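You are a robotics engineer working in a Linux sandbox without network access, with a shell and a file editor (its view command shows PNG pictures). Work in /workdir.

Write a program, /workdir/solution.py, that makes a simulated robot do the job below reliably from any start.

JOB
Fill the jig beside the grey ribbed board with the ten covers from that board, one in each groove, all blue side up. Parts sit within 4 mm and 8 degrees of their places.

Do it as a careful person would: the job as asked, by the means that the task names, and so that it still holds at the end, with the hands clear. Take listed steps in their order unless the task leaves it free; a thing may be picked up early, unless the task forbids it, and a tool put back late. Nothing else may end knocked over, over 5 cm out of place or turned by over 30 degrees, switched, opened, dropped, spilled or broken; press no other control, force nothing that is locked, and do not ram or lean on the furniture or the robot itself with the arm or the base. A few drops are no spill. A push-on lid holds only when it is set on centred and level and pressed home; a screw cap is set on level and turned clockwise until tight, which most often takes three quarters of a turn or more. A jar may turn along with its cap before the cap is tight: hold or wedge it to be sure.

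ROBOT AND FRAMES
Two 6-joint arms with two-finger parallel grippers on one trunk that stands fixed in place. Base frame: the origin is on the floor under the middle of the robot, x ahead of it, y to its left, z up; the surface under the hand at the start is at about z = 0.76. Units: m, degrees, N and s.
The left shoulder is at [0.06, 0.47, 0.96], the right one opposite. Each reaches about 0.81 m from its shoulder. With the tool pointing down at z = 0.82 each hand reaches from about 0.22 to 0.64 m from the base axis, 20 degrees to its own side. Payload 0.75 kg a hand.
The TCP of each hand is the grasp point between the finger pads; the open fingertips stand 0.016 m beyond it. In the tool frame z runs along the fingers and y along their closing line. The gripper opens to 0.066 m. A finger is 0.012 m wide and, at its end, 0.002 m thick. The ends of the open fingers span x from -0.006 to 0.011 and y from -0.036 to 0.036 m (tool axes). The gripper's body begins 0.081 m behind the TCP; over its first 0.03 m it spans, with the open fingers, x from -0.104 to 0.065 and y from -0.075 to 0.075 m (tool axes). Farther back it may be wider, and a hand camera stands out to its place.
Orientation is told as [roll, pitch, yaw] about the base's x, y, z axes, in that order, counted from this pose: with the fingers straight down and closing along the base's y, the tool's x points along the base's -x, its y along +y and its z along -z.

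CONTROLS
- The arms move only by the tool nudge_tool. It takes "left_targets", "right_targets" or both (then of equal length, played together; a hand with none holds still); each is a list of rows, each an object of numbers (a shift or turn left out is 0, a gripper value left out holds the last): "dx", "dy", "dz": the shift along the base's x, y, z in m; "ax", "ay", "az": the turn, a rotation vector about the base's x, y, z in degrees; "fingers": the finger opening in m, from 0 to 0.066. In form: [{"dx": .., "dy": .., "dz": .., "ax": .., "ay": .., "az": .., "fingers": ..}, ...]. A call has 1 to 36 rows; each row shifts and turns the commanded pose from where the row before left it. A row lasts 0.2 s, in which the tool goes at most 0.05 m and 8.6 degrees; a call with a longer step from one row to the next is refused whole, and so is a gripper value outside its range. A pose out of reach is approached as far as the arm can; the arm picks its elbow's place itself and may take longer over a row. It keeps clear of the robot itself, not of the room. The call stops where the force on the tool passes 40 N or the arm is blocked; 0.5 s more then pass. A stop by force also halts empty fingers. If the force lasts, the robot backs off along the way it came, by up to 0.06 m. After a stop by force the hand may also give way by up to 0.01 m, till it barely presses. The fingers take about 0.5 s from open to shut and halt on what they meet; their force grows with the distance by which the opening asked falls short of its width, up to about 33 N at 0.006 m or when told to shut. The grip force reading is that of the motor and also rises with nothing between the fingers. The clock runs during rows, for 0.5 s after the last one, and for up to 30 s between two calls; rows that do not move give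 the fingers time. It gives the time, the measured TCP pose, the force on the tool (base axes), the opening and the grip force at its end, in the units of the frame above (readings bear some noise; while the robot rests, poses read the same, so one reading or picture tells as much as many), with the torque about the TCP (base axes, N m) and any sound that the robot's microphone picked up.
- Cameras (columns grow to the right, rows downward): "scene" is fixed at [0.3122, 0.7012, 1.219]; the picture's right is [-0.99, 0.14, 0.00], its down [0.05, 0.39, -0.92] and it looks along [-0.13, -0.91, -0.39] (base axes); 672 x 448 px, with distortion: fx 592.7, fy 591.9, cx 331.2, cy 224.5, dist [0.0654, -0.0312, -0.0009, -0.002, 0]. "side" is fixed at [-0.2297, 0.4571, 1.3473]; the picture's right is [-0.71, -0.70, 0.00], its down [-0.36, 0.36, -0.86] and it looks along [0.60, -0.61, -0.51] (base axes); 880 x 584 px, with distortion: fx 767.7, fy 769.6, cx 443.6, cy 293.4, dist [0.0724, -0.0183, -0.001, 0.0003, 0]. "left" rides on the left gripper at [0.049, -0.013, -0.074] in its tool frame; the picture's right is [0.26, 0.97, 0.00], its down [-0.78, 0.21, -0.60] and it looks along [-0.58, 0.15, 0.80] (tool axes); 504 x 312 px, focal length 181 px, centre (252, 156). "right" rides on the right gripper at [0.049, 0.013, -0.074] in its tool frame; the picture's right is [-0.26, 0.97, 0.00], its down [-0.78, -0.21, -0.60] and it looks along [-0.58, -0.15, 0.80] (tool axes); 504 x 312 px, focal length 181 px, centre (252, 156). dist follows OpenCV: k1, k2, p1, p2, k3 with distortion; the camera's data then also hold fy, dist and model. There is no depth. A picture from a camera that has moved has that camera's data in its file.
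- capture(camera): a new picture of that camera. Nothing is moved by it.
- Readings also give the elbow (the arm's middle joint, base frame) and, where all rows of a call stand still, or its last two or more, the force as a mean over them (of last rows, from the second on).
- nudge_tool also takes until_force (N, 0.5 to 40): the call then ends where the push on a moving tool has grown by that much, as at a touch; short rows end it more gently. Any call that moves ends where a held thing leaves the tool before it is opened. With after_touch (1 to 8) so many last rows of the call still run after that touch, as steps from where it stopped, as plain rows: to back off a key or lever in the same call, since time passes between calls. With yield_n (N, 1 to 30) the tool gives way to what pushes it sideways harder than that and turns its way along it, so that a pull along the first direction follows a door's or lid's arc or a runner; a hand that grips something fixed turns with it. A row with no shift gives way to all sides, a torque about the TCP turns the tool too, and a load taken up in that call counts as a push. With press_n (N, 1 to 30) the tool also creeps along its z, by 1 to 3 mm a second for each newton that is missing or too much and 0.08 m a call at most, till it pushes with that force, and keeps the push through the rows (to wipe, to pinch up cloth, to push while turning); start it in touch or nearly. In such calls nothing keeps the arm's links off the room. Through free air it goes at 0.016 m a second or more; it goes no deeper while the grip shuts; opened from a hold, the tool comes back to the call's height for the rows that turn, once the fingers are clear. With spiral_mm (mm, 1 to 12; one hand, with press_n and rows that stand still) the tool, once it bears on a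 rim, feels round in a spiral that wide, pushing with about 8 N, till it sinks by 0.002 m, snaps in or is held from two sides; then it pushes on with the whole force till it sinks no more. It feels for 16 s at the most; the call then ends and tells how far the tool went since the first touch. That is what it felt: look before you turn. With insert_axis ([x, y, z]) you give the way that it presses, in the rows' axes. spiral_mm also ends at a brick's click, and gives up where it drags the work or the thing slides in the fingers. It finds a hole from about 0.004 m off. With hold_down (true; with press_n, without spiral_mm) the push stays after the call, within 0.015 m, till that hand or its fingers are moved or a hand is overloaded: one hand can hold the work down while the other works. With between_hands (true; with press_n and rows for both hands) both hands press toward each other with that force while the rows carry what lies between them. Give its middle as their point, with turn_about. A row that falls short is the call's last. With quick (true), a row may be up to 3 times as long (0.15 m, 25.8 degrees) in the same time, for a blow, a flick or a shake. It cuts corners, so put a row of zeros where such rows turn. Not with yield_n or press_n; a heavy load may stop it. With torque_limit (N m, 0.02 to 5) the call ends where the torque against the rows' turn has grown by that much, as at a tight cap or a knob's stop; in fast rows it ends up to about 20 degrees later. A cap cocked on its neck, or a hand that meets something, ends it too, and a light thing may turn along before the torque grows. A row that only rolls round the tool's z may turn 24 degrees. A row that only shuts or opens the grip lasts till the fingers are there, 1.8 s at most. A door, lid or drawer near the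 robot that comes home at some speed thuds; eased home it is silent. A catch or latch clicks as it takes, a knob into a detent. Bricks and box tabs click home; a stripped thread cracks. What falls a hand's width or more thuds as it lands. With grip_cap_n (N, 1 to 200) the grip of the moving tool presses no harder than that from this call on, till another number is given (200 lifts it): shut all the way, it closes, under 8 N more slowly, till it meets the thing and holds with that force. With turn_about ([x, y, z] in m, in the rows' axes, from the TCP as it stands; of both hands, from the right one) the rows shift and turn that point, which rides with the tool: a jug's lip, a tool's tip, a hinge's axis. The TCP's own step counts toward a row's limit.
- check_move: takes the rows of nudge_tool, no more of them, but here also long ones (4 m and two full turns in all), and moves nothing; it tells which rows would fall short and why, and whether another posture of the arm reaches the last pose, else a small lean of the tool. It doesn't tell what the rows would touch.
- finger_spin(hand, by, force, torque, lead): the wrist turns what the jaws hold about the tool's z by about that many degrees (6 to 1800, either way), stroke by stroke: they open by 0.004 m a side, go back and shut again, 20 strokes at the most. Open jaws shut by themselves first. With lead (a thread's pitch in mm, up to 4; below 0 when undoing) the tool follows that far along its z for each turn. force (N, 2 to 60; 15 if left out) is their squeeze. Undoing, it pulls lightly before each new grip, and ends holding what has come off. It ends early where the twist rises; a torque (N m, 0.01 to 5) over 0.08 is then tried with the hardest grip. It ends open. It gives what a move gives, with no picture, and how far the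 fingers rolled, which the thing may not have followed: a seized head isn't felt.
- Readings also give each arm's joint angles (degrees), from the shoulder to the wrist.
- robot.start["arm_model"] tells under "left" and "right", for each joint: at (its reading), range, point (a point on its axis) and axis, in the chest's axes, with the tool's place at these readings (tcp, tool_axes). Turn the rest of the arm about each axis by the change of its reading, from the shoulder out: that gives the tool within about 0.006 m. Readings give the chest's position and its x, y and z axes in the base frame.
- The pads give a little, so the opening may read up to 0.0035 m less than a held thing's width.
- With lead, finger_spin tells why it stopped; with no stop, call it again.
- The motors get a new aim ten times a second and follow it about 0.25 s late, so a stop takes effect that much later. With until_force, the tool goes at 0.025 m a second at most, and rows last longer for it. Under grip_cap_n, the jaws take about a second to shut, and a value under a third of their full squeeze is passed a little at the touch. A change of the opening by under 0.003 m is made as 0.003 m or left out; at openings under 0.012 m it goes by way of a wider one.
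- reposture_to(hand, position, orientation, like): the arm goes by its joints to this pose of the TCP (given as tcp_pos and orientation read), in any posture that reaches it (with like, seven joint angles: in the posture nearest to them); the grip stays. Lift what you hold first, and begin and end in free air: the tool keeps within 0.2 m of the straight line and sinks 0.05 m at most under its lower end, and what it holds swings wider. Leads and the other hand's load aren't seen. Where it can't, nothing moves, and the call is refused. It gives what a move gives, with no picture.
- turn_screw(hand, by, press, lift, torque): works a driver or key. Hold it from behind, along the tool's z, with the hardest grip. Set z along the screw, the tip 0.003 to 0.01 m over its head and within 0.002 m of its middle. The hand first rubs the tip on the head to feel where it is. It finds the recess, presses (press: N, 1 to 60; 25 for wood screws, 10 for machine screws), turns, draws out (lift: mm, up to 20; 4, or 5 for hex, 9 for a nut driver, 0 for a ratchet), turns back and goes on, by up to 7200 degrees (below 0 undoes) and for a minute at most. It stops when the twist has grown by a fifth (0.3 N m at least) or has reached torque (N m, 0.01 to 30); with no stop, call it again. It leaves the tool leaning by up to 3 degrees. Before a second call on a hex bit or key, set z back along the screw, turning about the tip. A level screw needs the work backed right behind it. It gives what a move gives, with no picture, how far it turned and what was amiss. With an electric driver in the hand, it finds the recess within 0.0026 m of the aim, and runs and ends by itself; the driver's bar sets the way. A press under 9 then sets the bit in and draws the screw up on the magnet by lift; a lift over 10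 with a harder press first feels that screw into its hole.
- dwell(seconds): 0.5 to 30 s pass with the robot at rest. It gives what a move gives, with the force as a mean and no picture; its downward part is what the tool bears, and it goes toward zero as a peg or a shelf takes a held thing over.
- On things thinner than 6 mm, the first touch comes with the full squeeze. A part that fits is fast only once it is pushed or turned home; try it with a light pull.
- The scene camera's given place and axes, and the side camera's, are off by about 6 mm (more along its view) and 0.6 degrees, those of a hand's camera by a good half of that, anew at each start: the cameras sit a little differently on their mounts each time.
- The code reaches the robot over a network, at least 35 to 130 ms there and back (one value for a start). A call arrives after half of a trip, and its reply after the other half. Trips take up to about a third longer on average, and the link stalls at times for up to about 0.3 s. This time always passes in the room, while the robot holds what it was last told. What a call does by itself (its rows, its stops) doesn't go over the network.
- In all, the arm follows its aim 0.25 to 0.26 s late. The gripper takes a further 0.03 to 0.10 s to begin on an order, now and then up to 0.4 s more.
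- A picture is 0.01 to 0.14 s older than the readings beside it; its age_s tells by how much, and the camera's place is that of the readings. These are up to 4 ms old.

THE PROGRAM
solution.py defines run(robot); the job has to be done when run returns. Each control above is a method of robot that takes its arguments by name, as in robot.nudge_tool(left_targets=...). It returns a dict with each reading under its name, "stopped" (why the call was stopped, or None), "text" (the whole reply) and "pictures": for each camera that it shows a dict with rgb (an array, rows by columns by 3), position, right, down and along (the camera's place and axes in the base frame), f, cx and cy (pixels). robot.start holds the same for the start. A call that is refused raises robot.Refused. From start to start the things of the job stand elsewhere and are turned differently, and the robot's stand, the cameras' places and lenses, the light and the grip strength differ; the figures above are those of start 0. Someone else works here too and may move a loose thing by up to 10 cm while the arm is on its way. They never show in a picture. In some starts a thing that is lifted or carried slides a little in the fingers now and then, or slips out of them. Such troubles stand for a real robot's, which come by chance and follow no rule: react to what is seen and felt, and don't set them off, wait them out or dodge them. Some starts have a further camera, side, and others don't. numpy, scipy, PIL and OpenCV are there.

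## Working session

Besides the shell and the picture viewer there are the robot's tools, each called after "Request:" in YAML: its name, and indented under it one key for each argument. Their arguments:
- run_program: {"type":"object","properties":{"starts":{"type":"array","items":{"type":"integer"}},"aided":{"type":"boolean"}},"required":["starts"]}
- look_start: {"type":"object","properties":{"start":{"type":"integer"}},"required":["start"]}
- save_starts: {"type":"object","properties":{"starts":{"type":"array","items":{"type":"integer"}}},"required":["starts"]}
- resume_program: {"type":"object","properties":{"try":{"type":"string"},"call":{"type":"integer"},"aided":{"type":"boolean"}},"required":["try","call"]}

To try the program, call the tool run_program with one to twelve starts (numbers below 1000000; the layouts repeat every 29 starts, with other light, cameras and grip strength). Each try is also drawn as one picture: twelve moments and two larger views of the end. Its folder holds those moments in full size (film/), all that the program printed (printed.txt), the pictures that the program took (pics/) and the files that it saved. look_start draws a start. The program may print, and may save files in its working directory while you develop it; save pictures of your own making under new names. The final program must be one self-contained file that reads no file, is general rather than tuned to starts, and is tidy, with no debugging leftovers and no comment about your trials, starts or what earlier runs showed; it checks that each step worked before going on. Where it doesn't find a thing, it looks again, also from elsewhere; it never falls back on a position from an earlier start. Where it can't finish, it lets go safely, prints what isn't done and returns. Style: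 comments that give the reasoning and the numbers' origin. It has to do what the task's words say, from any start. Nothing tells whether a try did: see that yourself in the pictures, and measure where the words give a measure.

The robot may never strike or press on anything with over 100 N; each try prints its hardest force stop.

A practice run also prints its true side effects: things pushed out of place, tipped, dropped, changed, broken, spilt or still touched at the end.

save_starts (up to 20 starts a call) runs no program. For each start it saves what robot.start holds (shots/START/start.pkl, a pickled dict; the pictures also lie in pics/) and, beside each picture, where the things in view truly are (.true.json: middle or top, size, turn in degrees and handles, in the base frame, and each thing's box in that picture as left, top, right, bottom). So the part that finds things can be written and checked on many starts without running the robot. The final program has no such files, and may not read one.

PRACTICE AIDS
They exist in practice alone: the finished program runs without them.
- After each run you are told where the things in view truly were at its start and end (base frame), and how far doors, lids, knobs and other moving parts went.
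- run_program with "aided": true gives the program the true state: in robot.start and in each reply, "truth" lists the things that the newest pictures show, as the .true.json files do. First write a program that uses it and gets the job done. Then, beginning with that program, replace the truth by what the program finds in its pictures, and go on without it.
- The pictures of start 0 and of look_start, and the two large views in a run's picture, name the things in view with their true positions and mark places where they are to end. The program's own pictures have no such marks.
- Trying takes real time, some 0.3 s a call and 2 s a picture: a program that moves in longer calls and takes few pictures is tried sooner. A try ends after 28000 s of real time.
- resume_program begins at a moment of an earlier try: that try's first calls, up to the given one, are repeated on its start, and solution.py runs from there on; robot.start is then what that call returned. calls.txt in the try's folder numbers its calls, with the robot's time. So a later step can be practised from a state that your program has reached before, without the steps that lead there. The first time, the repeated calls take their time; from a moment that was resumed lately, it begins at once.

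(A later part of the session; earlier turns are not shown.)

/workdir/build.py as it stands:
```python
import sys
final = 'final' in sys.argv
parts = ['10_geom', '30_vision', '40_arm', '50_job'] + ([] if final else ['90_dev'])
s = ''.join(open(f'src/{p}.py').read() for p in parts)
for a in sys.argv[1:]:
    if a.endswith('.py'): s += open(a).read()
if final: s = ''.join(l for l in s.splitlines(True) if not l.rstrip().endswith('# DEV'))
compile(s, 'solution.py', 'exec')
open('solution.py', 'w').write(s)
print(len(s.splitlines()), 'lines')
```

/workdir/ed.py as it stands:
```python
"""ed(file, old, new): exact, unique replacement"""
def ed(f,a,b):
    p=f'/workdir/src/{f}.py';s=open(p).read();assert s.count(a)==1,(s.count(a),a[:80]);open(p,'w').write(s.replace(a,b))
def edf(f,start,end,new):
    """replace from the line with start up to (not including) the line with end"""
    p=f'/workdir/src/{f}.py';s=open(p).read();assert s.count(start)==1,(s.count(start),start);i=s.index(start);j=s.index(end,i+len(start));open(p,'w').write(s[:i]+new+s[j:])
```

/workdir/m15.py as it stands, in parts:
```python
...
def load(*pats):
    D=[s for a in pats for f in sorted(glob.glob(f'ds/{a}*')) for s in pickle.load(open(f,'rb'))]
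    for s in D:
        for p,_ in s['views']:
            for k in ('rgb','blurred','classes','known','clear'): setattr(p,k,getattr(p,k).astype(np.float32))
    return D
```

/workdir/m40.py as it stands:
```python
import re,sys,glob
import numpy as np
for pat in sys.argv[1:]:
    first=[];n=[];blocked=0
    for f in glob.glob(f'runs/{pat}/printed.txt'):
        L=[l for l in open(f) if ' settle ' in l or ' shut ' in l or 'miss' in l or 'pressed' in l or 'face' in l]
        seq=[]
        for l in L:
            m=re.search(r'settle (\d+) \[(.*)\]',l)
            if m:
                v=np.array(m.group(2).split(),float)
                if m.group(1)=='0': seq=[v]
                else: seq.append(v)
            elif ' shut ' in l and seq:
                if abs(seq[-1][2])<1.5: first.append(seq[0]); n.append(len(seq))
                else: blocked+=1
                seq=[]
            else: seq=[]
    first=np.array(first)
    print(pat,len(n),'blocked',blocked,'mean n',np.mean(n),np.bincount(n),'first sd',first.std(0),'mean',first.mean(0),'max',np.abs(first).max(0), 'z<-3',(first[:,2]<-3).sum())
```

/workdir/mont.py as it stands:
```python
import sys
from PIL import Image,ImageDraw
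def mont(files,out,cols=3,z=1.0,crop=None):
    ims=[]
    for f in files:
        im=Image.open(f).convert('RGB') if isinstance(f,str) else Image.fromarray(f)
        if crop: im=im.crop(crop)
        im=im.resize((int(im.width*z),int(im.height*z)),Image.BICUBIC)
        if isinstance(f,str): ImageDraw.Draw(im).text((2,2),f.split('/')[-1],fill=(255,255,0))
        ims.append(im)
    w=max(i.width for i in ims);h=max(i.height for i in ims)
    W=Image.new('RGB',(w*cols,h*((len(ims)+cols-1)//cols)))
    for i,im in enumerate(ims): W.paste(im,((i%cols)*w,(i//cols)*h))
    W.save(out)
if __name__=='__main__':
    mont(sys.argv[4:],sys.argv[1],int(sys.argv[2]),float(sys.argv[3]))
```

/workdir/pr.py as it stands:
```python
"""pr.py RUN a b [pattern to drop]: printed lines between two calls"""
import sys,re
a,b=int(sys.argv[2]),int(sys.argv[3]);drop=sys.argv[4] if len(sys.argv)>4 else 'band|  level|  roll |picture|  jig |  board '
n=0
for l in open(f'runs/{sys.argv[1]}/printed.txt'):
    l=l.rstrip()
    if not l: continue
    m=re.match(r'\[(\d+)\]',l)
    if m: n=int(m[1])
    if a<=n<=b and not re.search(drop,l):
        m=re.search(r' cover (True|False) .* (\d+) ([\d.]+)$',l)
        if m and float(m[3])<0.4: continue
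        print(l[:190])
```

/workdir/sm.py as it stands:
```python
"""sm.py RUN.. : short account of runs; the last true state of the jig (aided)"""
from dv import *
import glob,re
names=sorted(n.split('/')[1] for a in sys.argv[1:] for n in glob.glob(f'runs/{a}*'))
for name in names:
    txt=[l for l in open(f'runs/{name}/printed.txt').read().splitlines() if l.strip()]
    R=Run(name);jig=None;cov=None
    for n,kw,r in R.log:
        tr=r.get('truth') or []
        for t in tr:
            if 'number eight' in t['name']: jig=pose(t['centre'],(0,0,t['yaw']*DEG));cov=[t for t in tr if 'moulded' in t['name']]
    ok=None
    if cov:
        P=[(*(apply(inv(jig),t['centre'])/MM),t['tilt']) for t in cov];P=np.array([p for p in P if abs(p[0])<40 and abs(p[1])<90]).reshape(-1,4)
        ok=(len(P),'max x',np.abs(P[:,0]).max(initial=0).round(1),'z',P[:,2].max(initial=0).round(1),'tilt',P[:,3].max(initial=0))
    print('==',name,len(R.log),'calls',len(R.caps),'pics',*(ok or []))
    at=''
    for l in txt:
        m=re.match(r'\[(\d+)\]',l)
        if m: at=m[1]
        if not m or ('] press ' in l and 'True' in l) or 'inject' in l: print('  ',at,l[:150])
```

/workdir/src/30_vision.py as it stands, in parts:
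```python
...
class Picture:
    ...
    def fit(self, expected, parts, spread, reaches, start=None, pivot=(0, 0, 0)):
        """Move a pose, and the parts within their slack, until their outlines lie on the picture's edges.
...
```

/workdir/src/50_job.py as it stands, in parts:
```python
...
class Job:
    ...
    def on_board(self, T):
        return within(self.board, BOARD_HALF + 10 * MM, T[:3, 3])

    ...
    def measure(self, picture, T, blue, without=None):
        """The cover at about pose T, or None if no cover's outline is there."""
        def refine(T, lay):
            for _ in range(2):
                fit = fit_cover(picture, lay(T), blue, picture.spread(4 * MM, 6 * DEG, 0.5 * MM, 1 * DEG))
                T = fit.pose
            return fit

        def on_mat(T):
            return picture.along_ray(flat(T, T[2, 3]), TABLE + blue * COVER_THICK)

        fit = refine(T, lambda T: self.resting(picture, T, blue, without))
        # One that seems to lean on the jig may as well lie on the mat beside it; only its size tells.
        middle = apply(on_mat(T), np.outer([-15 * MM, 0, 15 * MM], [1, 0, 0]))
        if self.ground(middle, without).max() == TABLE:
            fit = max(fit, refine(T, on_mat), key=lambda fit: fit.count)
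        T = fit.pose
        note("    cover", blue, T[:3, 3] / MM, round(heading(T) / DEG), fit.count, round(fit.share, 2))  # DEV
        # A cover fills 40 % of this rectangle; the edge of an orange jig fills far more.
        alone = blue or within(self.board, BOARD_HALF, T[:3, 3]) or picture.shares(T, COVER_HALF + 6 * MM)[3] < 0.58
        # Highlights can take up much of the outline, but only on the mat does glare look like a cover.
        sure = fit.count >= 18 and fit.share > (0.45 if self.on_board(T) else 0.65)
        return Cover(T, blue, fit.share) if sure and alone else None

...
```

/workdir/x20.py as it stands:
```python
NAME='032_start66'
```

Request:
resume_program:
  try: "032_start66"
  call: 154
  aided: true

```text
start 66: the program ran to its end; ended at 1948 s after 592 calls; force stops 0; side effects: none; picture: runs/034_start66/film.png
truly, at the start (base frame, m): grooved jig number eight middle [0.345, -0.155, 0.768], turned 75.0 degrees; moulded cover middle [0.261, 0.072, 0.773], turned -93.0 degrees; moulded cover middle [0.252, -0.002, 0.773], turned -92.0 degrees; moulded cover middle [0.299, 0.068, 0.773], turned -99.0 degrees; moulded cover middle [0.29, -0.009, 0.773], turned -95.0 degrees; moulded cover middle [0.338, 0.065, 0.773], turned -95.0 degrees; moulded cover middle [0.329, -0.014, 0.773], turned -92.0 degrees; moulded cover middle [0.377, 0.06, 0.773], turned -98.0 degrees; moulded cover middle [0.368, -0.018, 0.773], turned -90.0 degrees; moulded cover middle [0.416, 0.054, 0.773], turned -103.0 degrees; moulded cover middle [0.407, -0.023, 0.773], turned -102.0 degrees; ribbed board middle [0.334, 0.026, 0.765], turned -97.0 degrees; hand roller middle [0.51, 0.012, 0.772], turned -90.0 degrees; roller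 wheel middle [0.51, -0.05, 0.775], turned to 0.4 degrees (shut 0.0, open 360.0); plastic cover middle [0.498, 0.23, 0.776], turned -90.0 degrees; press lever middle [0.609, -0.27, 1.078], turned to -0.0 degrees (shut 0.0, open 80.0)
truly, at the end (base frame, m): grooved jig number eight middle [0.345, -0.155, 0.768], turned 75.0 degrees; moulded cover middle [0.41, -0.171, 0.776], turned 76.0 degrees; moulded cover middle [0.323, -0.151, 0.776], turned -104.0 degrees; moulded cover middle [0.282, -0.136, 0.776], turned -105.0 degrees; moulded cover middle [0.294, -0.143, 0.776], turned 75.0 degrees; moulded cover middle [0.367, -0.16, 0.776], turned -105.0 degrees; moulded cover middle [0.338, -0.152, 0.776], turned -104.0 degrees; moulded cover middle [0.381, -0.164, 0.776], turned 76.0 degrees; moulded cover middle [0.396, -0.168, 0.776], turned -105.0 degrees; moulded cover middle [0.309, -0.146, 0.776], turned -105.0 degrees; moulded cover middle [0.352, -0.158, 0.776], turned -104.0 degrees; press lever middle [0.609, -0.27, 1.078], turned to -0.0 degrees (shut 0.0, open 80.0); plastic cover middle [0.528, 0.391, 0.776], turned -94.0 degrees; plastic cover middle [0.543, 0.393, 0.776], turned -94.0 degrees; plastic cover middle [0.498, 0.23, 0.776], turned -90.0 degrees; plastic cover middle [0.558, 0.391, 0.776], turned -94.0 degrees
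truly, parts that move: roller wheel turns from 0 (shut) to 360 (open) degrees: 0.4 at the start, 0.4 to 0.4 on the way, 0.4 at the end; press lever turns from 0 (shut) to 80 (open) degrees: -0 at the start, -0 to -0 on the way, -0 at the end; press ram slides from 0 (shut) to 28 (open) mm: 0 at the start, 0 to 0 on the way, 0 at the end; clear key slides from 0 (shut) to 2 (open) mm: -0 at the start, -0 to -0 on the way, -0 at the end; plus-one key slides from 0 (shut) to 2 (open) mm: -0 at the start, -0 to -0 on the way, -0 at the end
```

```bash
cd /workdir; python3 sm.py 034_start66; python3 m40.py '034*'; python3 pr.py 034_start66 0 75 'band|roll|picture|level' | head -90
```

```text
== 034_start66 590 calls 160 pics 10 max x 2.0 z 8.0 tilt 0.0
   33 Setback: the right hand has lost its cover.
   140 Setback: the right hand has lost its cover.
   190 Setback: a cover isn't where it was.
   323 Setback: a cover isn't where it was.
   368 Setback: the right hand has lost its cover.
   413 Setback: the second hand didn't close on the cover.
   413 The left arm's command is taken to be where it stands: it found no way there; nothing moved
   413 The right arm's command is taken to be where it stands: it found no way there; nothing moved
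   589 All ten covers lie in the jig, blue side up.
   589 cpu 53.756018912
034* 14 blocked 1 mean n 2.0714285714285716 [0 7 2 2 3] first sd [0.93013604 0.5937171  1.69333929] mean [ 0.06428571 -0.15        0.37857143] max [1.9 1.3 4.2] z<-3 0
[8]   jig [ 340.4 -142.4  776. ] 73.7
[8]     cover True [ 255.3 -100.   765.2] 91 55 0.95
[10]   jig [ 342.6 -143.8  776. ] 73.2
[13]   jig [ 338.2 -144.7  776. ] 73.1
[16]   board [334.1  26.3 771. ] -96.3
[16]     cover True [299.5  68.3 776.1] -98 58 1.0
[16]     cover True [338.   66.  775.9] -95 58 1.0
[16]     cover True [414.5  55.3 775.9] -102 58 1.0
[16]     cover False [291.   -8.1 771.1] -95 43 1.0
[16]     cover False [374.7 -35.9 771.1] -94 58 1.0
[16]     cover False [377.3  61.6 770.9] -97 58 1.0
[16]     cover False [375.4  62.5 775.5] -97 58 1.0
[16]     cover False [372.7 -33.3 776. ] -93 58 1.0
[16]  stock 7 3 [(True, array([ 255., -100.,  765.]))]
[16] choose right True [ 255.3 -100.   765.2] -89 lean 0 effort 4
[20]   jig [ 334.9 -145.4  776. ] 72.6
[20]     cover True [ 250.3 -101.6  765.2] -90 58 1.0
[20]   away [ 5.5  0.9 -2.   0.1 -0.5  1.3]
[21]    settle 0 [-0.  -1.1  0.6]
[22]   felt 3.0 -0.457443030444038
[25]   jig [ 334.5 -145.8  776. ] 73.0
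[25]     cover True [ 249.9 -102.1  765.1] -90 58 1.0
[25]   away [-0.1  1.9  0.   0.1  0.3 -0.2]
[26]    settle 0 [-0.7  0.7 -1.3]
[27]    settle 1 [ 0.  -0.5 -0.1]
[28]   shut 0.0122 [ 1.1 -0.5 -0.2]
[30]    held [ 0.8  0.5  0.5 -0.  -1.4  0.6] tip in cover [-25.9  -0.3  -2.9] 20 0.91 [0.6 0.3 1.1 1.  0.9 0.4]
[30] put right [252.4  -2.9 771. ]
[33]    held [ 1.   0.6  0.3 -0.  -1.1  0.7] tip in cover [-26.1  -0.3  -2.8] 20 0.87 [0.6 0.3 1.1 1.  0.9 0.4]
[33]   board [327.6  36.9 771. ] -98.7
[33] put right [321.8  -0.6 771. ]
Setback: the right hand has lost its cover.
[42]   jig [ 340.5 -143.4  776. ] 73.5
[44]   jig [ 342.6 -143.8  776. ] 73.2
[47]   jig [ 338.1 -144.9  776. ] 73.2
[50]   board [333.9  26.2 771. ] -96.4
[50]     cover True [337.9  67.5 776.1] -95 58 1.0
[50]     cover True [299.4  68.3 776.1] -99 57 0.98
[50]     cover True [414.3  55.  776. ] -102 58 1.0
[50]     cover False [327.8  24.1 763. ] 173 26 0.45
[50]     cover False [290.9  -8.3 771.1] -95 41 0.95
[50]     cover False [377.1  61.3 771. ] -97 58 1.0
[50]     cover False [374.4 -35.9 771. ] -94 58 1.0
[50]     cover False [372.3 -33.  776.1] -93 58 1.0
[50]     cover False [375.1  62.4 775.8] -97 58 1.0
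[53]   board [326.   38.2 771. ] -97.9
[53]     cover True [292.5  74.8 781.1] -101 41 0.95
[53]     cover True [404.1  59.3 780.9] -105 58 1.0
[53]     cover True [329.7  73.3 781.1] -96 56 0.97
[53]     cover False [324.9  46.2 762.9] 171 57 0.98
[53]     cover False [281.9   2.4 775.8] -97 58 1.0
[53]     cover False [362.8 -27.5 776.1] -95 58 1.0
[53]     cover False [368.   68.4 775.9] -99 58 1.0
[53]     cover False [362.8 -27.5 776. ] -95 58 1.0
[53]     cover False [368.   68.4 775.9] -99 58 1.0
[53]   jig [ 334.6 -142.2  776. ] 74.2
[53]  stock 7 3 []
[53] choose right True [331.2  79.3 776.1] -96 lean 10 effort 18
[56]   board [327.7  37.3 771. ] -98.3
[56]     cover True [333.9  78.4 776.1] -97 56 0.97
[56]   away [-3.2  0.5 -5.4 -0.7  0.2  0.7]
[57]    settle 0 [-0.8  1.   3.3]
[58]    settle 1 [-1.  -0.4  0.1]
[59]   shut 0.0126 [-1.2 -0.1  0.2]
[61]    held [-0.4  0.  -0.3  0.1  2.7  0.4] tip in cover [10.7 -0.1 -2.5] 36 1.0 [0.2 0.2 0.8 1.  2.  0.4]
[61] fill right 7 1
[63]    held [-0.3  0.1  0.6 -0.   3.5  0.5] tip in cover [10.7 -0.2 -3.2] 35 0.95 [0.2 0.2 0.8 1.  2.  0.4]
[63]   jig [ 342.9 -146.8  776. ] 72.5
[63] fill right 3 1
[65]    held [-0.8  0.4 -1.1  0.1 -1.4  0.4] tip in cover [10.9 -0.4 -2.4] 34 0.92 [0.4 0.2 0.8 1.  2.5 0.4]
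[65]   jig [ 344.8 -145.4  776. ] 72.7
[65]   miss [-2.5  1.6 23.9  0.2  5.5 -0.1] fall 7.0
[66]    settle 0 [ 0.8  1.1 -0.9]
[67]    settle 1 [ 1.2 -0.8 -1.4]
[68]    settle 2 [-0.9  0.7 -0.5]
[69]    held [-0.7  0.3 -0.5  0.  -2.6  0.2] tip in cover [10.7 -0.3 -3.3] 29 0.81 [0.4 0.2 0.7 1.  2.6 0.4]
[69]   jig [ 347.9 -147.9  776. ] 72.1
[69]   miss [ 0.4  3.  -0.6  0.5  1.2  0.3] fall 8.0
[70]    settle 0 [ 0.1  0.2 -0.2]
[71]    held [-0.6  0.3  0.5 -0.   0.1  0.1] tip in cover [10.8 -0.3 -3.8] 34 0.94 [0.2 0.2 0.8 1.  2.3 0.4]
[71]   jig [ 348.6 -148.6  776. ] 72.1
[71]   miss [ 0.8  0.7  0.7 -0.  -2.6  0.1] fall 8.3
[74]   jig [ 347.8 -148.4  776. ] 72.2
[74] choose right True [294.6  80.5 776.1] 79 lean -10 effort 18
```

```bash
cd /workdir && python3 pr.py 034_start66 163 192 'band|roll|level' | tail -32; echo; python3 pr.py 034_start66 312 324 'band|roll|level' | tail -22; echo;  python3 pr.py 034_start66 396 440 'band|roll|level|picture' | head -50
```

```text
[173]   jig [ 344.  -144.8  776. ] 72.9
[173]   miss [-3.2  4.  23.4  0.1  3.9 -0.5] fall 5.1
[174]    settle 0 [ 1.6  0.2 -1. ]
[175]    settle 1 [ 0.  -1.  -1.3]
[176]    settle 2 [0.2 0.5 0.6]
[177]   picture 49 right
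[177]    held [ 0.1  0.4 -1.2  0.1 -2.3 -0.2] tip in cover [ 9.9 -0.1 -1.2] 30 0.83 [0.2 0.2 0.8 1.  1.9 0.4]
[177]   jig [ 346.5 -146.2  776. ] 72.4
[177]   miss [ 1.6  2.3 -1.2  0.5 -1.   0.5] fall 5.4
[178]    settle 0 [ 0.9  0.2 -0.1]
[179]   picture 50 right
[179]    held [-0.1  0.2  0.4 -0.   1.8 -0.3] tip in cover [10.2  0.1 -2.1] 35 0.97 [0.2 0.2 0.8 1.  1.7 0.4]
[179]   jig [ 345.9 -145.8  776. ] 72.5
[179]   miss [ 1.  -0.7  1.2  0.  -4.1 -0.3] fall 6.0
[180]    settle 0 [-0.5 -0.6  1. ]
[181]    settle 1 [-0.9  0.5  0.1]
[182]   picture 51 right
[182]    held [ 0.2  0.2  0.9 -0.   2.5 -0.3] tip in cover [10.   0.1 -2.4] 34 0.94 [0.2 0.2 0.8 1.  1.7 0.4]
[182]   jig [ 344.1 -144.5  776. ] 72.8
[182]   miss [-1.9 -2.5  0.5  0.  -0.6 -0.2] fall 6.3
[183]    settle 0 [ 1.2 -0.1 -0.4]
[184]   picture 52 right
[184]    held [-0.   0.2  0.4 -0.   2.  -0.2] tip in cover [10.1  0.1 -2. ] 36 1.0 [0.2 0.2 0.8 1.  1.6 0.4]
[184]   jig [ 343.6 -144.3  776. ] 72.8
[184]   miss [ 1.2 -0.5  0.6 -0.   0.3  0. ] fall 5.9
[187]   picture 53 right
[187]   jig [ 343.2 -144.5  776. ] 73.0
[187] choose left False [324.1  40.3 763.2] 171 lean 0 effort 106
[190]   picture 54 left
[190]   board [334.5  26.5 771. ] -96.3
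[190]     cover False [330.   30.8 763.1] 172 26 0.45
Setback: a cover isn't where it was.

[312]   picture 88 right
[312]    held [-0.   0.1 -0.1  0.  -0.9 -0.1] tip in cover [ 9.1 -0.1 -4.2] 34 1.0 [0.2 0.2 0.8 1.  1.5 0.4]
[312] fill right 1 1
[315]   picture 89 right
[315]    held [-0.2  0.2 -0.1 -0.  -1.6 -0.1] tip in cover [ 9.2 -0.2 -4.2] 28 0.82 [0.3 0.2 0.8 1.  1.6 0.4]
[315]   jig [ 343.9 -144.2  776. ] 73.0
[315]   miss [-0.8  6.4 28.5  1.6  0.3  0.2] fall 8.0
[316]    settle 0 [-1.3 -0.4  0.1]
[317]   picture 90 right
[317]    held [-0.2  0.4 -0.8  0.  -3.3 -0.1] tip in cover [ 9.2 -0.4 -3.8] 31 0.91 [0.2 0.2 0.8 1.  1.6 0.4]
[317]   jig [ 344.4 -144.2  776. ] 72.9
[317]   miss [-1.4  0.7 -0.4  0.   1.5 -0. ] fall 7.8
[320]   picture 91 right
[320]   jig [ 343.9 -144.5  776. ] 73.0
[320] choose left False [323.7  45.1 762.9] -10 lean 0 effort 137
[323]   picture 92 left
[323]   board [335.5  23.9 771. ] -96.7
[323]     cover False [330.3  34.1 763.1] -8 25 0.43
Setback: a cover isn't where it was.

[398]   board [333.4  26.4 771. ] -96.6
[398]     cover False [351.6 101.7 766.3] 97 56 0.97
[398]   away [ 2.2 -0.3  0.4  0.6  0.5 -0.7]
[399]    settle 0 [ 0.4 -0.3 -0.1]
[400]   shut 0.0124 [ 1.6 -0.6  0.2]
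[402]    held [-0.4 -0.   0.  -0.   0.3 -0.2] tip in cover [ 8.1  0.  -3. ] 29 1.0 [0.3 0.2 1.  1.  2.5 0.5]
[402] turn over left
[405]    held [-0.4 -0.1 -0.1 -0.  -0.5  0. ] tip in cover [ 8.1  0.1 -3. ] 28 0.93 [0.3 0.2 1.  1.  2.6 0.5]
[408]    settle 0 [ 0.6  1.7 -3.4]
[409]   face [-17.5  12.5   7.8   0.1   0.9   0.9] 49 0.84 [0.3 0.1 1.8 3.  3.4 0.3]
[410]    settle 0 [-0.8  0.8 -0.4]
[411]   face [ 2.4 -3.7 -1.9 -0.1  4.4  0.2] 45 0.78 [0.5 0.2 1.6 2.8 1.7 0.3]
[412]    settle 0 [-0.3  1.8 -0.7]
[413]    settle 1 [ 0.5 -0.1 -0.4]
Setback: the second hand didn't close on the cover.
The left arm's command is taken to be where it stands: it found no way there; nothing moved
The right arm's command is taken to be where it stands: it found no way there; nothing moved
[419] put left [251.6  -2.4 771. ]
[422]    held [-0.7  0.1 -0.  -0.1  0.4 -0.2] tip in cover [ 8.5 -0.1 -3. ] 29 1.0 [0.3 0.2 1.  1.  2.5 0.5]
[422]   board [334.8  27.3 771. ] -96.4
[423]    settle 0 [ 0.9  0.5 -0.4]
[429]   jig [ 340.4 -143.4  776. ] 73.4
[431]   jig [ 342.8 -143.6  776. ] 73.1
[434]   jig [ 337.9 -144.8  776. ] 73.1
[437]   board [334.   26.1 771. ] -96.5
[437]     cover False [251.2  -3.5 771.1] -96 55 0.95
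[437]  stock 1 9 []
[437] choose left False [251.2  -3.5 771.1] 84 lean 0 effort 107
[440]   board [334.6  27.9 771. ] -96.5
[440]     cover False [251.5  -2.  771. ] 84 52 0.96
[440]   away [-1.  -1.5 -1.8  0.8  0.5  0. ]
```

```bash
cd /workdir && cat pv.py; cat th.py; python3 th.py 034_start66 185 192; python3 pv.py 034_start66 2 54 92
```

```text
"""pv.py RUN n1 n2 ... : montage of the program's pictures (1-based)."""
import sys,pickle,cv2,numpy as np
from mont import mont
run=sys.argv[1]; st,log=pickle.load(open(f'runs/{run}/log.pkl','rb'))
P=[cv2.imdecode(r['pictures'][kw['camera']]['rgb'],1) for n,kw,r in log if n=='capture']
z=float(sys.argv[2]); ims=[]
for a in sys.argv[3:]:
    im=P[int(a)-1].copy(); cv2.putText(im,a,(3,14),0,.5,(255,255,0),1); ims.append(im)
mont(ims,'v/pv.png',cols=min(len(ims),max(1,int(1600/(504*z)))),z=z)
"""th.py RUN a b: the held cover's truth next to the readings"""
from dv import *
R=Run(sys.argv[1]);last=dict(R.st)
for i,(n,kw,r) in enumerate(R.log):
    last.update({k:v for k,v in r.items() if k.startswith(('left_','right_'))})
    if not int(sys.argv[2])<=i+1<=int(sys.argv[3]): continue
    side='left' if 'left_targets' in kw or 'left' in (kw.get('hand'),kw.get('camera')) else 'right'
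    tcp=np.array(last[side+'_tcp_pos']);C=[t for t in r.get('truth') or [] if 'moulded' in t['name']]
    t=min(C,key=lambda t:np.linalg.norm(t['centre']-tcp),default=None)
    rows=kw.get(side+'_targets',[])
    print(i+1,n[:7],side[0],len(rows),rows[0].get('fingers','') if rows else '',r.get('t'),tcp*1e3,last[side+'_orientation'],last[side+'_width'],last[side+'_gripper_force'],t and (np.array(t['centre'])*1e3-tcp*1e3,t['yaw'],t['tilt']),(r.get('stopped') or '')[:60])
185 nudge_t r 3 0.0155 875.8 [ 375.3 -168.6  802.3] [-0.2, 6.8, -107.3] 0.0153 0.0 (array([  5.7,   4.6, -26.3]), 76.0, 0) 
186 nudge_t r 5  877.4 [ 373.3 -169.7  824.8] [-0.5, 6.8, -107.2] 0.0153 0.1 (array([  7.7,   5.7, -48.8]), 76.0, 0) 
187 capture r 0  None [ 373.3 -169.7  824.8] [-0.5, 6.8, -107.2] 0.0153 0.1 (array([  7.7,   5.7, -48.8]), 76.0, 0) 
188 nudge_t r 24  883.3 [ 310.7 -383.1 1036.4] [5.1, -2.0, -0.3] 0.0153 0.1 (array([  41.3,  225.1, -260.4]), -104.0, 0) 
189 nudge_t l 30 0.066 889.9 [321.9  37.5 806. ] [0.3, 0.1, -98.6] 0.0655 0.1 (array([  9.1,  -8.5, -35. ]), 172.0, 105) 
190 capture l 0  None [321.9  37.5 806. ] [0.3, 0.1, -98.6] 0.0655 0.1 (array([  9.1,  -8.5, -35. ]), 172.0, 105) 
191 dwell r 0  891.3 [ 311.1 -383.4 1039.2] [5.2, -2.4, -0.4] 0.0153 0.1 (array([  54.9,  222.4, -263.2]), -105.0, 0) 
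192 repostu l 0  892.1 [322.4  37.4 805.8] [0.3, 0.0, -98.6] 0.0655 0.0 (array([  8.6,  -8.4, -34.8]), 172.0, 105) 
```

View /workdir/v/pv.png

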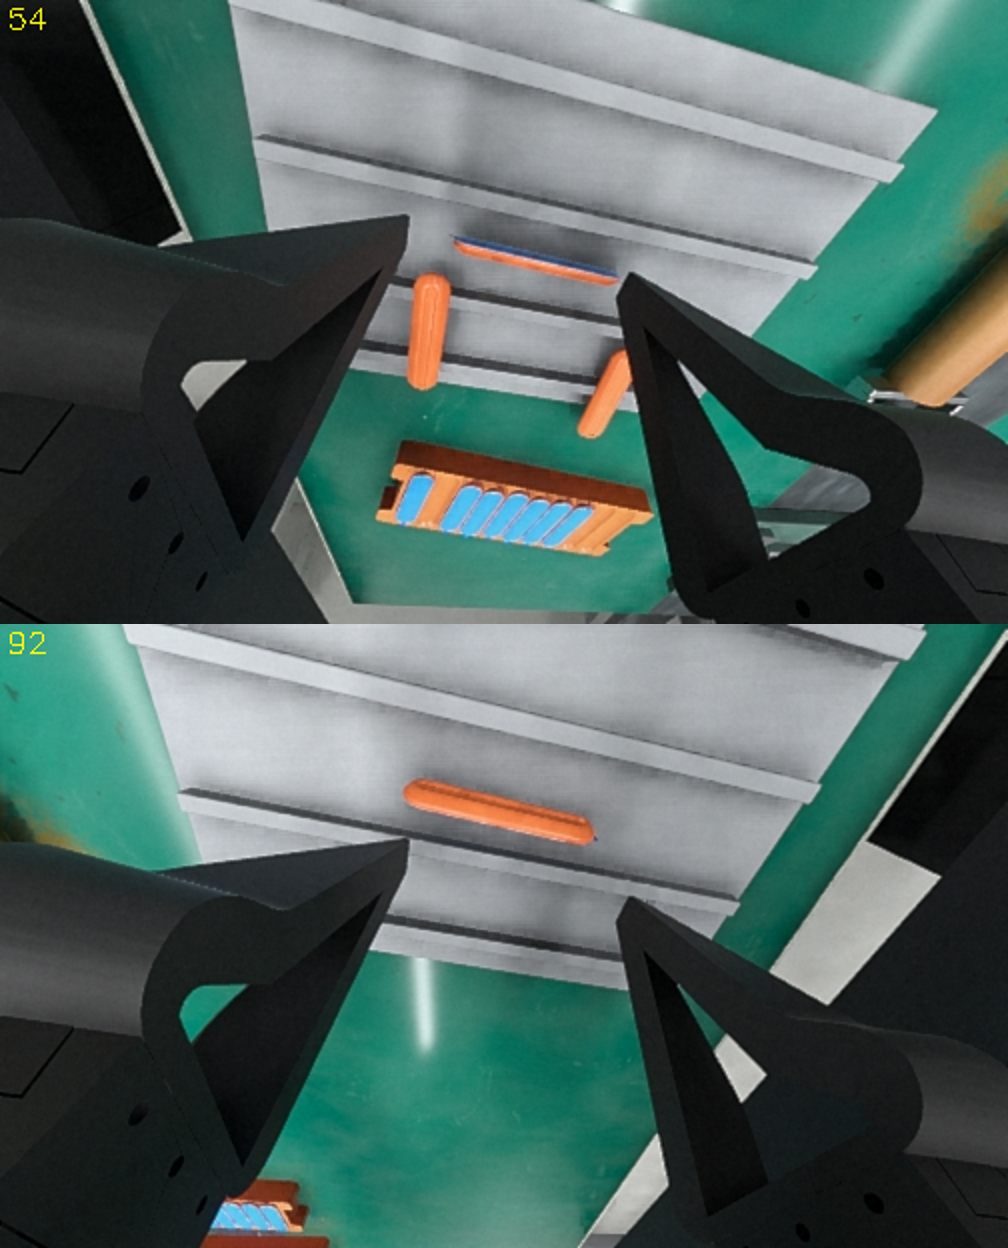

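```bash
cd /workdir && python3 pr.py 034_start66 324 398 'band|roll|level|picture|cover (True|False).* 77[0-9]' | head -70; python3 th.py 034_start66 345 370 | cut -c1-220
```

```text
[332]   jig [ 340.2 -142.7  776. ] 73.6
[334]   jig [ 342.5 -143.7  776. ] 73.1
[337]   jig [ 338.  -144.9  776. ] 73.1
[340]   board [334.3  25.8 771. ] -96.3
[340]     cover False [329.8  23.7 763.1] 172 26 0.45
[343]   jig [ 343.5 -149.9  776. ] 73.6
[343]     cover True [ 513.9 -125.6  765.1] -90 25 0.43
[345]   jig [ 342.  -150.8  776. ] 73.8
[347]   jig [ 342.6 -152.6  776. ] 74.0
[349]   jig [ 351.1 -152.6  776. ] 73.4
[351]   jig [ 347.6 -151.8  776. ] 73.5
[353]   board [337.9  36.1 771. ] -97.7
[353]     cover False [325.3  45.9 763.8] -9 55 0.95
[353]   jig [ 338.7 -144.3  776. ] 74.5
[353]     cover False [505.8  33.5 760. ] -90 24 0.41
[353]  stock 1 9 []
[353] choose right False [325.3  45.9 763.8] 171 lean 0 effort 144
[355]   board [326.   37.5 771. ] -98.0
[355]     cover False [323.5  38.7 763.1] 171 25 0.5
[355]   away [-0.2  6.6  0.1 -0.2 -1.7  0.4]
[356]    settle 0 [ 0.6  0.2 -0.6]
[357]   shut 0.0044 [ 0.6  0.3 -0.8]
[361]   board [326.4  37.6 771. ] -98.1
[361]     cover False [323.8  42.4 763.1] 171 58 1.0
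[361]   away [-3.8 -2.8 -2.9  0.  -0.  -0.5]
[362]    settle 0 [-0.2 -0.8 -0.9]
[363]    settle 1 [ 1.2 -1.1 -1.6]
[364]    settle 2 [ 0.3  0.1 -1.8]
[365]    settle 3 [-0.2  0.7 -0.7]
[366]   shut 0.0126 [-0.1  0.8  0.1]
[368]    held [-0.6 -0.1  0.7  0.   0.1  0.3] tip in cover [6.7 0.  0.2] 33 0.94 [0.3 0.2 0.9 1.  1.5 0.4]
[368] turn over right
Setback: the right hand has lost its cover.
[380]   jig [ 341.3 -142.5  776. ] 73.4
[382]   jig [ 342.6 -143.6  776. ] 73.1
[385]   jig [ 337.8 -144.5  776. ] 73.1
[388]   board [334.4  26.1 771. ] -96.4
[388]     cover False [351.6 101.4 766.1] -84 58 1.0
[388]  stock 1 9 []
[388] choose left False [351.6 101.4 766.1] 96 lean 0 effort 105
[390]   board [335.   27.1 771. ] -96.4
[393]   board [334.6  26.8 771. ] -96.5
[393]     cover False [351.9 101.9 766.9] 96 51 0.98
[393]   away [ 0.   0.8 -1.4 -1.4 -0.  -0.3]
[394]    settle 0 [ 0.8 -1.3  1.5]
[395]   felt 3.0 0.5623640383349837
[398]   board [333.4  26.4 771. ] -96.6
[398]     cover False [351.6 101.7 766.3] 97 56 0.97
[398]   away [ 2.2 -0.3  0.4  0.6  0.5 -0.7]
345 capture r 0  None [ 425.  -236.   940.4] [4.2, -5.8, 32.4] 0.0657 0.2 (array([ -30. ,   67. , -164.4]), -105.0, 0) 
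346 nudge_t r 19 0.066 1311.2 [ 293.6 -245.4  939.4] [3.0, -7.5, 43.9] 0.0657 0.0 (array([  29.4,   94.4, -163.4]), -104.0, 0) 
347 capture r 0  None [ 293.6 -245.4  939.4] [3.0, -7.5, 43.9] 0.0657 0.0 (array([  29.4,   94.4, -163.4]), -104.0, 0) 
348 nudge_t r 22 0.066 1316.9 [ 418.4 -373.6  937. ] [7.0, -2.7, 15.8] 0.0657 0.0 (array([ -23.4,  204.6, -161. ]), -105.0, 0) 
349 capture r 0  None [ 418.4 -373.6  937. ] [7.0, -2.7, 15.8] 0.0657 0.0 (array([ -23.4,  204.6, -161. ]), -105.0, 0) 
350 nudge_t r 19 0.066 1321.9 [ 281.2 -377.3  936.8] [3.4, -6.3, 22.2] 0.0657 0.1 (array([  41.8,  226.3, -160.8]), -104.0, 0) 
351 capture r 0  None [ 281.2 -377.3  936.8] [3.4, -6.3, 22.2] 0.0657 0.1 (array([  41.8,  226.3, -160.8]), -104.0, 0) 
352 nudge_t r 27 0.066 1328.5 [ 419.7 -106.3  928.1] [1.3, -5.9, 45.4] 0.0657 0.1 (array([ -24.7,  -62.7, -152.1]), -105.0, 0) 
353 capture r 0  None [ 419.7 -106.3  928.1] [1.3, -5.9, 45.4] 0.0657 0.1 (array([ -24.7,  -62.7, -152.1]), -105.0, 0) 
354 nudge_t r 33 0.024 1336.7 [311.4  45.7 810.1] [-5.6, -0.5, 171.2] 0.0239 0.0 (array([ 19.6, -16.7, -39.1]), 172.0, 105) 
355 capture r 0  None [311.4  45.7 810.1] [-5.6, -0.5, 171.2] 0.0239 0.0 (array([ 19.6, -16.7, -39.1]), 172.0, 105) 
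356 nudge_t r 17 0.019 1341.0 [312.5  38.8 785.6] [-5.4, -2.3, 170.9] 0.0191 0.2 (array([ 18.5,  -9.8, -14.6]), 172.0, 105) 
357 nudge_t r 3 0.0 1343.2 [312.6  38.7 785.8] [-5.6, -2.4, 170.8] 0.0044 9.7 (array([ 17.4, -12.7, -14.8]), 172.0, 91) 
358 nudge_t r 3 0.019 1344.4 [312.2  37.9 786. ] [-5.4, -2.5, 170.8] 0.0193 0.0 (array([ 18.8,  -8.9, -16. ]), 172.0, 126) 
359 nudge_t r 5  1346.0 [311.   36.2 805.7] [-5.0, -2.7, 170.7] 0.0193 0.1 (array([ 20. ,  -6.2, -39.7]), 172.0, 180) 
360 nudge_t r 16 0.019 1349.8 [311.3  38.5 807.9] [-5.3, -2.3, 170.7] 0.0193 0.1 (array([ 19.7,  -8.5, -41.9]), 172.0, 180) 
361 capture r 0  None [311.3  38.5 807.9] [-5.3, -2.3, 170.7] 0.0193 0.1 (array([ 19.7,  -8.5, -41.9]), 172.0, 180) 
362 nudge_t r 17 0.019 1354.1 [315.1  42.1 785.4] [-5.4, -2.4, 171.3] 0.0191 0.1 (array([ 15.9, -12.1, -19.4]), 172.0, 180) 
363 nudge_t r 20 0.019 1358.7 [316.4  42.2 786.1] [-5.4, -2.0, 171.4] 0.0193 0.1 (array([ 14.6, -12.2, -20.1]), 172.0, 180) 
364 nudge_t r 20 0.019 1363.4 [315.4  41.1 786.3] [-5.3, -2.4, 171.2] 0.0193 0.1 (array([ 15.6, -11.1, -20.3]), 172.0, 180) 
365 nudge_t r 20 0.019 1368.1 [314.7  40.6 785.3] [-5.2, -2.1, 171.3] 0.0193 0.1 (array([ 16.3, -10.6, -19.3]), 172.0, 180) 
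366 nudge_t r 3 0.0 1369.7 [314.8  40.5 785.6] [-5.2, -2.1, 171.3] 0.0126 8.3 (array([ 16.2, -12.5, -18.6]), 173.0, 180) 
367 nudge_t r 5  1371.3 [313.8  38.9 802.9] [-4.8, -2.2, 171.3] 0.0126 7.9 (array([ 16.2, -12.9, -18.9]), 172.0, 179) 
368 capture r 0  None [313.8  38.9 802.9] [-4.8, -2.2, 171.3] 0.0126 7.9 (array([ 16.2, -11.9, -18.9]), 172.0, 179) 
369 nudge_t r 36  1378.2 [339.9  33.1 865.1] [54.3, 14.2, 44.4] 0.0 20.9 (array([ 12.1,  68.9, -96.1]), 96.0, 166) stopped in row 29 (right hand): the held thing left the tool
370 dwell r 0  1379.4 [339.9  33.2 865.2] [54.3, 14.2, 44.4] 0.0 21.6 (array([ 12.1,  68.8, -96.2]), 96.0, 166) 
```

```bash
cd /workdir && cat > m41.py <<'E'
# how often do fallen covers rest on edge?
import glob,pickle,numpy as np,sys
tot=0
for f in sorted(glob.glob('runs/0[123]*/log.pkl')):
    try: st,log=pickle.load(open(f,'rb'))
    except Exception as e: continue
    seen={}
    for i,(n,kw,r) in enumerate(log):
        if n!='capture': continue
        for t in r.get('truth') or []:
            if 'moulded' in t['name'] and 45<t.get('tilt',0)<135 and t['centre'][2]<0.785:
                k=tuple(np.round(np.array(t['centre'])*200).astype(int))
                seen.setdefault(k,[]).append((i+1,t['tilt']))
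    s={k:(len(v),v[0],v[-1]) for k,v in seen.items() if len(v)>=3}
    if s: print(f.split('/')[1],[(tuple(int(a)*5 for a in k),v) for k,v in s.items()])
E
timeout 500 python3 m41.py
```

```text
019_start6 [((240, -165, 775), (167, (67, 99), (541, 107))), ((380, -60, 775), (29, (400, 89), (485, 95))), ((385, -60, 775), (22, (489, 111), (541, 114)))]
023_start16 [((305, -95, 765), (8, (293, 105), (312, 105)))]
029_start42 [((345, -145, 780), (19, (909, 52), (955, 49)))]
032_start66 [((390, -185, 780), (5, (834, 108), (846, 108)))]
034_start66 [((330, 30, 770), (95, (42, 105), (355, 105)))]
```

```bash
cd /workdir && python3 th.py 034_start66 411 420 | cut -c1-220; cat > e1.py <<'E'
from ed import *
ed('50_job', """        # Highlights can take up much of the outline, but only on the mat does glare look like a cover.
        sure = fit.count >= 18 and fit.share > (0.45 if self.on_board(T) else 0.65)
""", """        # Highlights can take up much of the outline, and of a cover that stands on edge only one side fits.
        # That won't do for a new find on the mat, where glare can look alike.
        sure = fit.count >= 18 and fit.share > (0.35 if without or self.on_board(T) else 0.65)
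""")
E
python3 e1.py; python3 sm.py 032_start68 | head -20; python3 pr.py 032_start68 262 290 'band|roll|level' | head -40
```

```text
411 capture r 0  None [352.8 -13.6 888.4] [-95.2, 0.6, 179.9] 0.0445 0.1 (array([-3.8, 41.6, 11.6]), -1.0, 92) 
412 nudge_t r 12  1486.0 [350.6  14.1 891. ] [-95.3, 0.5, 175.5] 0.0445 0.1 (array([-1.6, 13.9,  9. ]), -1.0, 92) 
413 nudge_t r 12  1489.0 [351.3  14.3 892.9] [-95.5, 0.5, 175.1] 0.0445 0.1 (array([-2.3, 13.7,  7.1]), -1.0, 92) 
414 nudge_t r 3 0.0 1495.0 [351.8  14.3 891.6] [-95.2, 0.5, 175.2] 0.0227 9.0 (array([-2.8, 13.7, 10.4]), -1.0, 92) 
415 dwell r 0  1496.1 [351.9  14.3 891.6] [-95.2, 0.5, 175.2] 0.0227 8.9 (array([-2.9, 13.7, 10.4]), -1.0, 92) 
416 nudge_t r 3 0.045 1497.6 [351.8  14.3 892.1] [-95.3, 0.6, 175.2] 0.0447 0.1 (array([-2.8, 13.7,  8.9]), -1.0, 92) 
417 nudge_t r 5  1499.2 [346.4 -33.1 894.5] [-95.7, 0.6, 175.3] 0.0447 0.0 (array([ 2.6, 61.1,  6.5]), -1.0, 92) 
418 nudge_t l 5  1500.8 [362.3  86.7 896.1] [-89.4, 0.3, -0.1] 0.0124 10.0 (array([-11.3, -10.7,   0.9]), 0.0, 93) 
419 nudge_t r 35  1508.5 [ 310.7 -380.9 1037.3] [5.6, -1.0, -0.5] 0.0447 0.1 (array([  41.3,  222.9, -261.3]), -104.0, 0) 
420 nudge_t l 36  1516.4 [265.6  16.4 832.7] [11.6, 5.0, 70.9] 0.0124 9.5 (array([ -6.6, -11.4,  -8.7]), 71.0, 165) 
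== 032_start68 528 calls 78 pics 9 max x 1.9 z 8.0 tilt 0.0
   282 Setback: the right arm fell short: out of reach.
   287 Setback: the right arm fell short: out of reach.
   292 Setback: the right arm fell short: out of reach.
   297 Setback: the right arm fell short: out of reach.
   302 Setback: the right arm fell short: out of reach.
   307 Setback: the right arm fell short: out of reach.
   312 Setback: the right arm fell short: out of reach.
   317 Setback: the right arm fell short: out of reach.
   322 Setback: the right arm fell short: out of reach.
   327 Setback: the right arm fell short: out of reach.
   332 Setback: the right arm fell short: out of reach.
   337 Setback: the right arm fell short: out of reach.
   342 Setback: the right arm fell short: out of reach.
   347 Setback: the right arm fell short: out of reach.
   352 Setback: the right arm fell short: out of reach.
   357 Setback: the right arm fell short: out of reach.
   362 Setback: the right arm fell short: out of reach.
   367 Setback: the right arm fell short: out of reach.
   372 Setback: the right arm fell short: out of reach.
[262]   picture 72 right
[262]   face [-18.   -9.9  -5.5   0.    2.2   2.5] 46 0.79 [0.3 0.3 1.6 2.9 3.6 0.8]
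[263]    settle 0 [ 0.2  1.3 -0.7]
[264]   picture 73 right
[264]   face [-0.9  1.2 -0.   0.5  0.7 -0.1] 49 0.84 [0.2 0.2 1.3 2.7 2.1 0.4]
[265]    settle 0 [0.3 1.7 0.6]
[266]    settle 1 [ 0.4  2.7 -1.3]
[267]    settle 2 [-0.1  0.   0.3]
[272]   picture 74 right
[272]    held [-0.3 -0.5 -2.5  0.2 -6.4  0.3] tip in cover [12.9  0.4 -9.3] 35 1.0 [0.2 0.2 0.8 1.  1.8 0.4]
[272] put right [272.9  25.9 771. ]
[275]   picture 75 right
[275]    held [ 0.3  0.5 -0.3 -0.1  0.1 -0.2] tip in cover [12.7 -0.1 -9.1] 31 0.89 [0.2 0.2 0.9 1.  1.9 0.4]
[278]   picture 76 right
[278]    held [-0.2  0.4 -0.7 -0.  -1.3 -0.7] tip in cover [12.9  0.2 -8.9] 30 0.88 [0.3 0.2 0.8 1.  2.1 0.5]
[278]   board [ 326.3 -187.1  771. ] -35.2
[278] put right [ 250.3 -228.9  771. ]
[280]   picture 77 right
[280]    held [-0.1  0.5 -0.4 -0.1  1.6 -0.6] tip in cover [13.2 -0.  -8.6] 33 0.94 [0.2 0.2 0.8 1.  1.8 0.4]
[282]   picture 78 right
[282]    held [-0.4  0.4 -2.  -0.  -0.3 -0.6] tip in cover [13.3  0.1 -7.4] 33 0.92 [0.2 0.2 0.8 1.  2.1 0.5]
[282]   board [124.5 -28.9 771. ] 1.0
[282] put right [  87.9 -107.6  771. ]
Setback: the right arm fell short: out of reach.
[287] put right [  87.9 -107.6  771. ]
Setback: the right arm fell short: out of reach.
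```

```bash
cd /workdir && python3 pr.py 032_start68 238 262 'band|roll|level' | head -30; echo "NAME='032_start68'" > x20.py && python3 build.py xr.py x20.py; python3 pv.py 032_start68 1.5 75 76
```

```text
[239]   picture 65 right
[239]    held [-0.6  0.2 -0.2  0.  -0.8 -0.2] tip in cover [ 9.7 -0.1 -3.8] 29 0.85 [0.2 0.2 0.8 1.  1.7 0.5]
[239] fill right 1 0
[242]   picture 66 right
[242]    held [-0.9  0.4 -0.  -0.   2.9 -0.2] tip in cover [10.2 -0.4 -3.3] 30 0.91 [0.2 0.2 0.8 1.  1.6 0.4]
[242]   jig [ 341.2 -127.3  776. ] 54.6
[242]   miss [-0.3  1.4 27.4  0.1  3.9  0.1] fall 7.3
[243]    settle 0 [ 0.8 -0.  -0.7]
[244]    settle 1 [-0.  -0.1 -0.2]
[245]   picture 67 right
[245]    held [-1.2  0.4  0.2 -0.   2.3 -0.2] tip in cover [10.4 -0.4 -3.6] 34 0.97 [0.2 0.2 0.8 1.  1.5 0.4]
[245]   jig [ 341.2 -127.1  776. ] 54.5
[245]   miss [-0.3 -0.2  0.1  0.1 -0.5 -0.1] fall 7.5
[248]   picture 68 right
[248]   jig [ 341.  -127.1  776. ] 54.5
[248] choose left False [308.2  31.1 771.4] -72 lean 0 effort 108
[251]   picture 69 left
[251]   board [340.4  80.4 771. ] -77.1
[251]     cover False [310.4  33.5 771.3] -76 58 1.0
[251]   away [-1.3 -4.2  1.6  1.2 -0.9  3.3]
[252]    settle 0 [ 0.5 -0.8  0.5]
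[253]   shut 0.0126 [ 0.8 -0.8  0.6]
[255]   picture 70 left
[255]    held [-0.4 -0.2 -0.4  0.   0.1 -0.1] tip in cover [ 5.6  0.2 -4.2] 28 0.9 [0.3 0.2 0.8 1.  1.7 0.5]
[255] turn over left
[258]   picture 71 left
[258]    held [-0.2 -0.7 -0.6 -0.   1.1  0.3] tip in cover [ 5.5  0.7 -3.9] 28 0.93 [0.3 0.2 0.9 1.  2.  0.5]
[261]    settle 0 [-1.1  2.6 -0.4]
[262]   picture 72 right
[262]   face [-18.   -9.9  -5.5   0.    2.2   2.5] 46 0.79 [0.3 0.3 1.6 2.9 3.6 0.8]
1812 lines
```

View /workdir/v/pv.png

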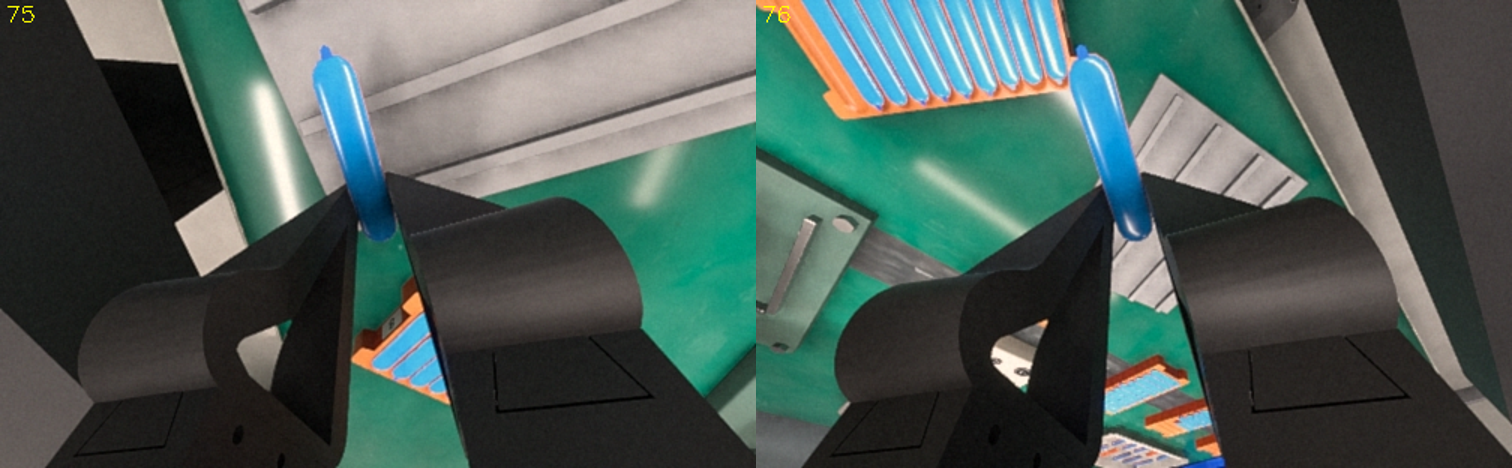

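Request:
resume_program:
  try: "032_start68"
  call: 248
  aided: true

```text
start 68: the program ran to its end; ended at 975 s after 149 calls; force stops 0; side effects: none; picture: runs/035_start68/film.png
truly, at the start (base frame, m): grooved jig number eight middle [0.341, -0.124, 0.768], turned -127.0 degrees; moulded cover middle [0.25, 0.098, 0.773], turned -72.0 degrees; moulded cover middle [0.268, 0.026, 0.773], turned -71.0 degrees; moulded cover middle [0.287, 0.108, 0.773], turned -78.0 degrees; moulded cover middle [0.307, 0.034, 0.773], turned -74.0 degrees; moulded cover middle [0.325, 0.12, 0.773], turned -74.0 degrees; moulded cover middle [0.345, 0.043, 0.773], turned -70.0 degrees; moulded cover middle [0.362, 0.13, 0.773], turned -76.0 degrees; moulded cover middle [0.382, 0.053, 0.773], turned -69.0 degrees; moulded cover middle [0.401, 0.137, 0.773], turned -82.0 degrees; moulded cover middle [0.42, 0.062, 0.773], turned -80.0 degrees; ribbed board middle [0.335, 0.082, 0.765], turned -75.0 degrees; press lever middle [0.609, -0.22, 1.078], turned to -0.0 degrees (shut 0.0, open 80.0); hand roller middle [0.51, 0.062, 0.772], turned -90.0 degrees; plastic cover middle [0.498, 0.28, 0.776], turned -90.0 degrees; press ram middle [0.62, -0.18, 0.875], slid to 0.0 (shut 0.0, open 0.028)
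truly, at the end (base frame, m): grooved jig number eight middle [0.341, -0.124, 0.768], turned -127.0 degrees; moulded cover middle [0.336, -0.118, 0.776], turned 53.0 degrees; moulded cover middle [0.324, -0.11, 0.776], turned 53.0 degrees; moulded cover middle [0.287, -0.084, 0.776], turned 54.0 degrees; moulded cover middle [0.396, -0.162, 0.776], turned -127.0 degrees; moulded cover middle [0.359, -0.136, 0.776], turned 53.0 degrees; moulded cover middle [0.311, -0.102, 0.776], turned 54.0 degrees; moulded cover middle [0.383, -0.154, 0.776], turned 53.0 degrees; moulded cover middle [0.347, -0.127, 0.776], turned 53.0 degrees; moulded cover middle [0.3, -0.093, 0.776], turned -126.0 degrees; moulded cover middle [0.372, -0.144, 0.776], turned -127.0 degrees; plastic cover middle [0.499, 0.444, 0.776], turned -94.0 degrees; plastic cover middle [0.498, 0.28, 0.776], turned -90.0 degrees; plastic cover middle [0.513, 0.442, 0.776], turned -94.0 degrees; press lever middle [0.609, -0.22, 1.078], turned to -0.0 degrees (shut 0.0, open 80.0); plastic cover middle [0.513, 0.281, 0.776], turned -90.0 degrees
truly, parts that move: press lever turns from 0 (shut) to 80 (open) degrees: -0 at the start, -0 to -0 on the way, -0 at the end; press ram slides from 0 (shut) to 28 (open) mm: 0 at the start, 0 to 0 on the way, 0 at the end; roller wheel turns from 0 (shut) to 360 (open) degrees: 0.4 at the start, 0.4 to 0.4 on the way, 0.4 at the end; clear key slides from 0 (shut) to 2 (open) mm: -0 at the start, -0 to -0 on the way, -0 at the end; plus-one key slides from 0 (shut) to 2 (open) mm: -0 at the start, -0 to -0 on the way, -0 at the end
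```

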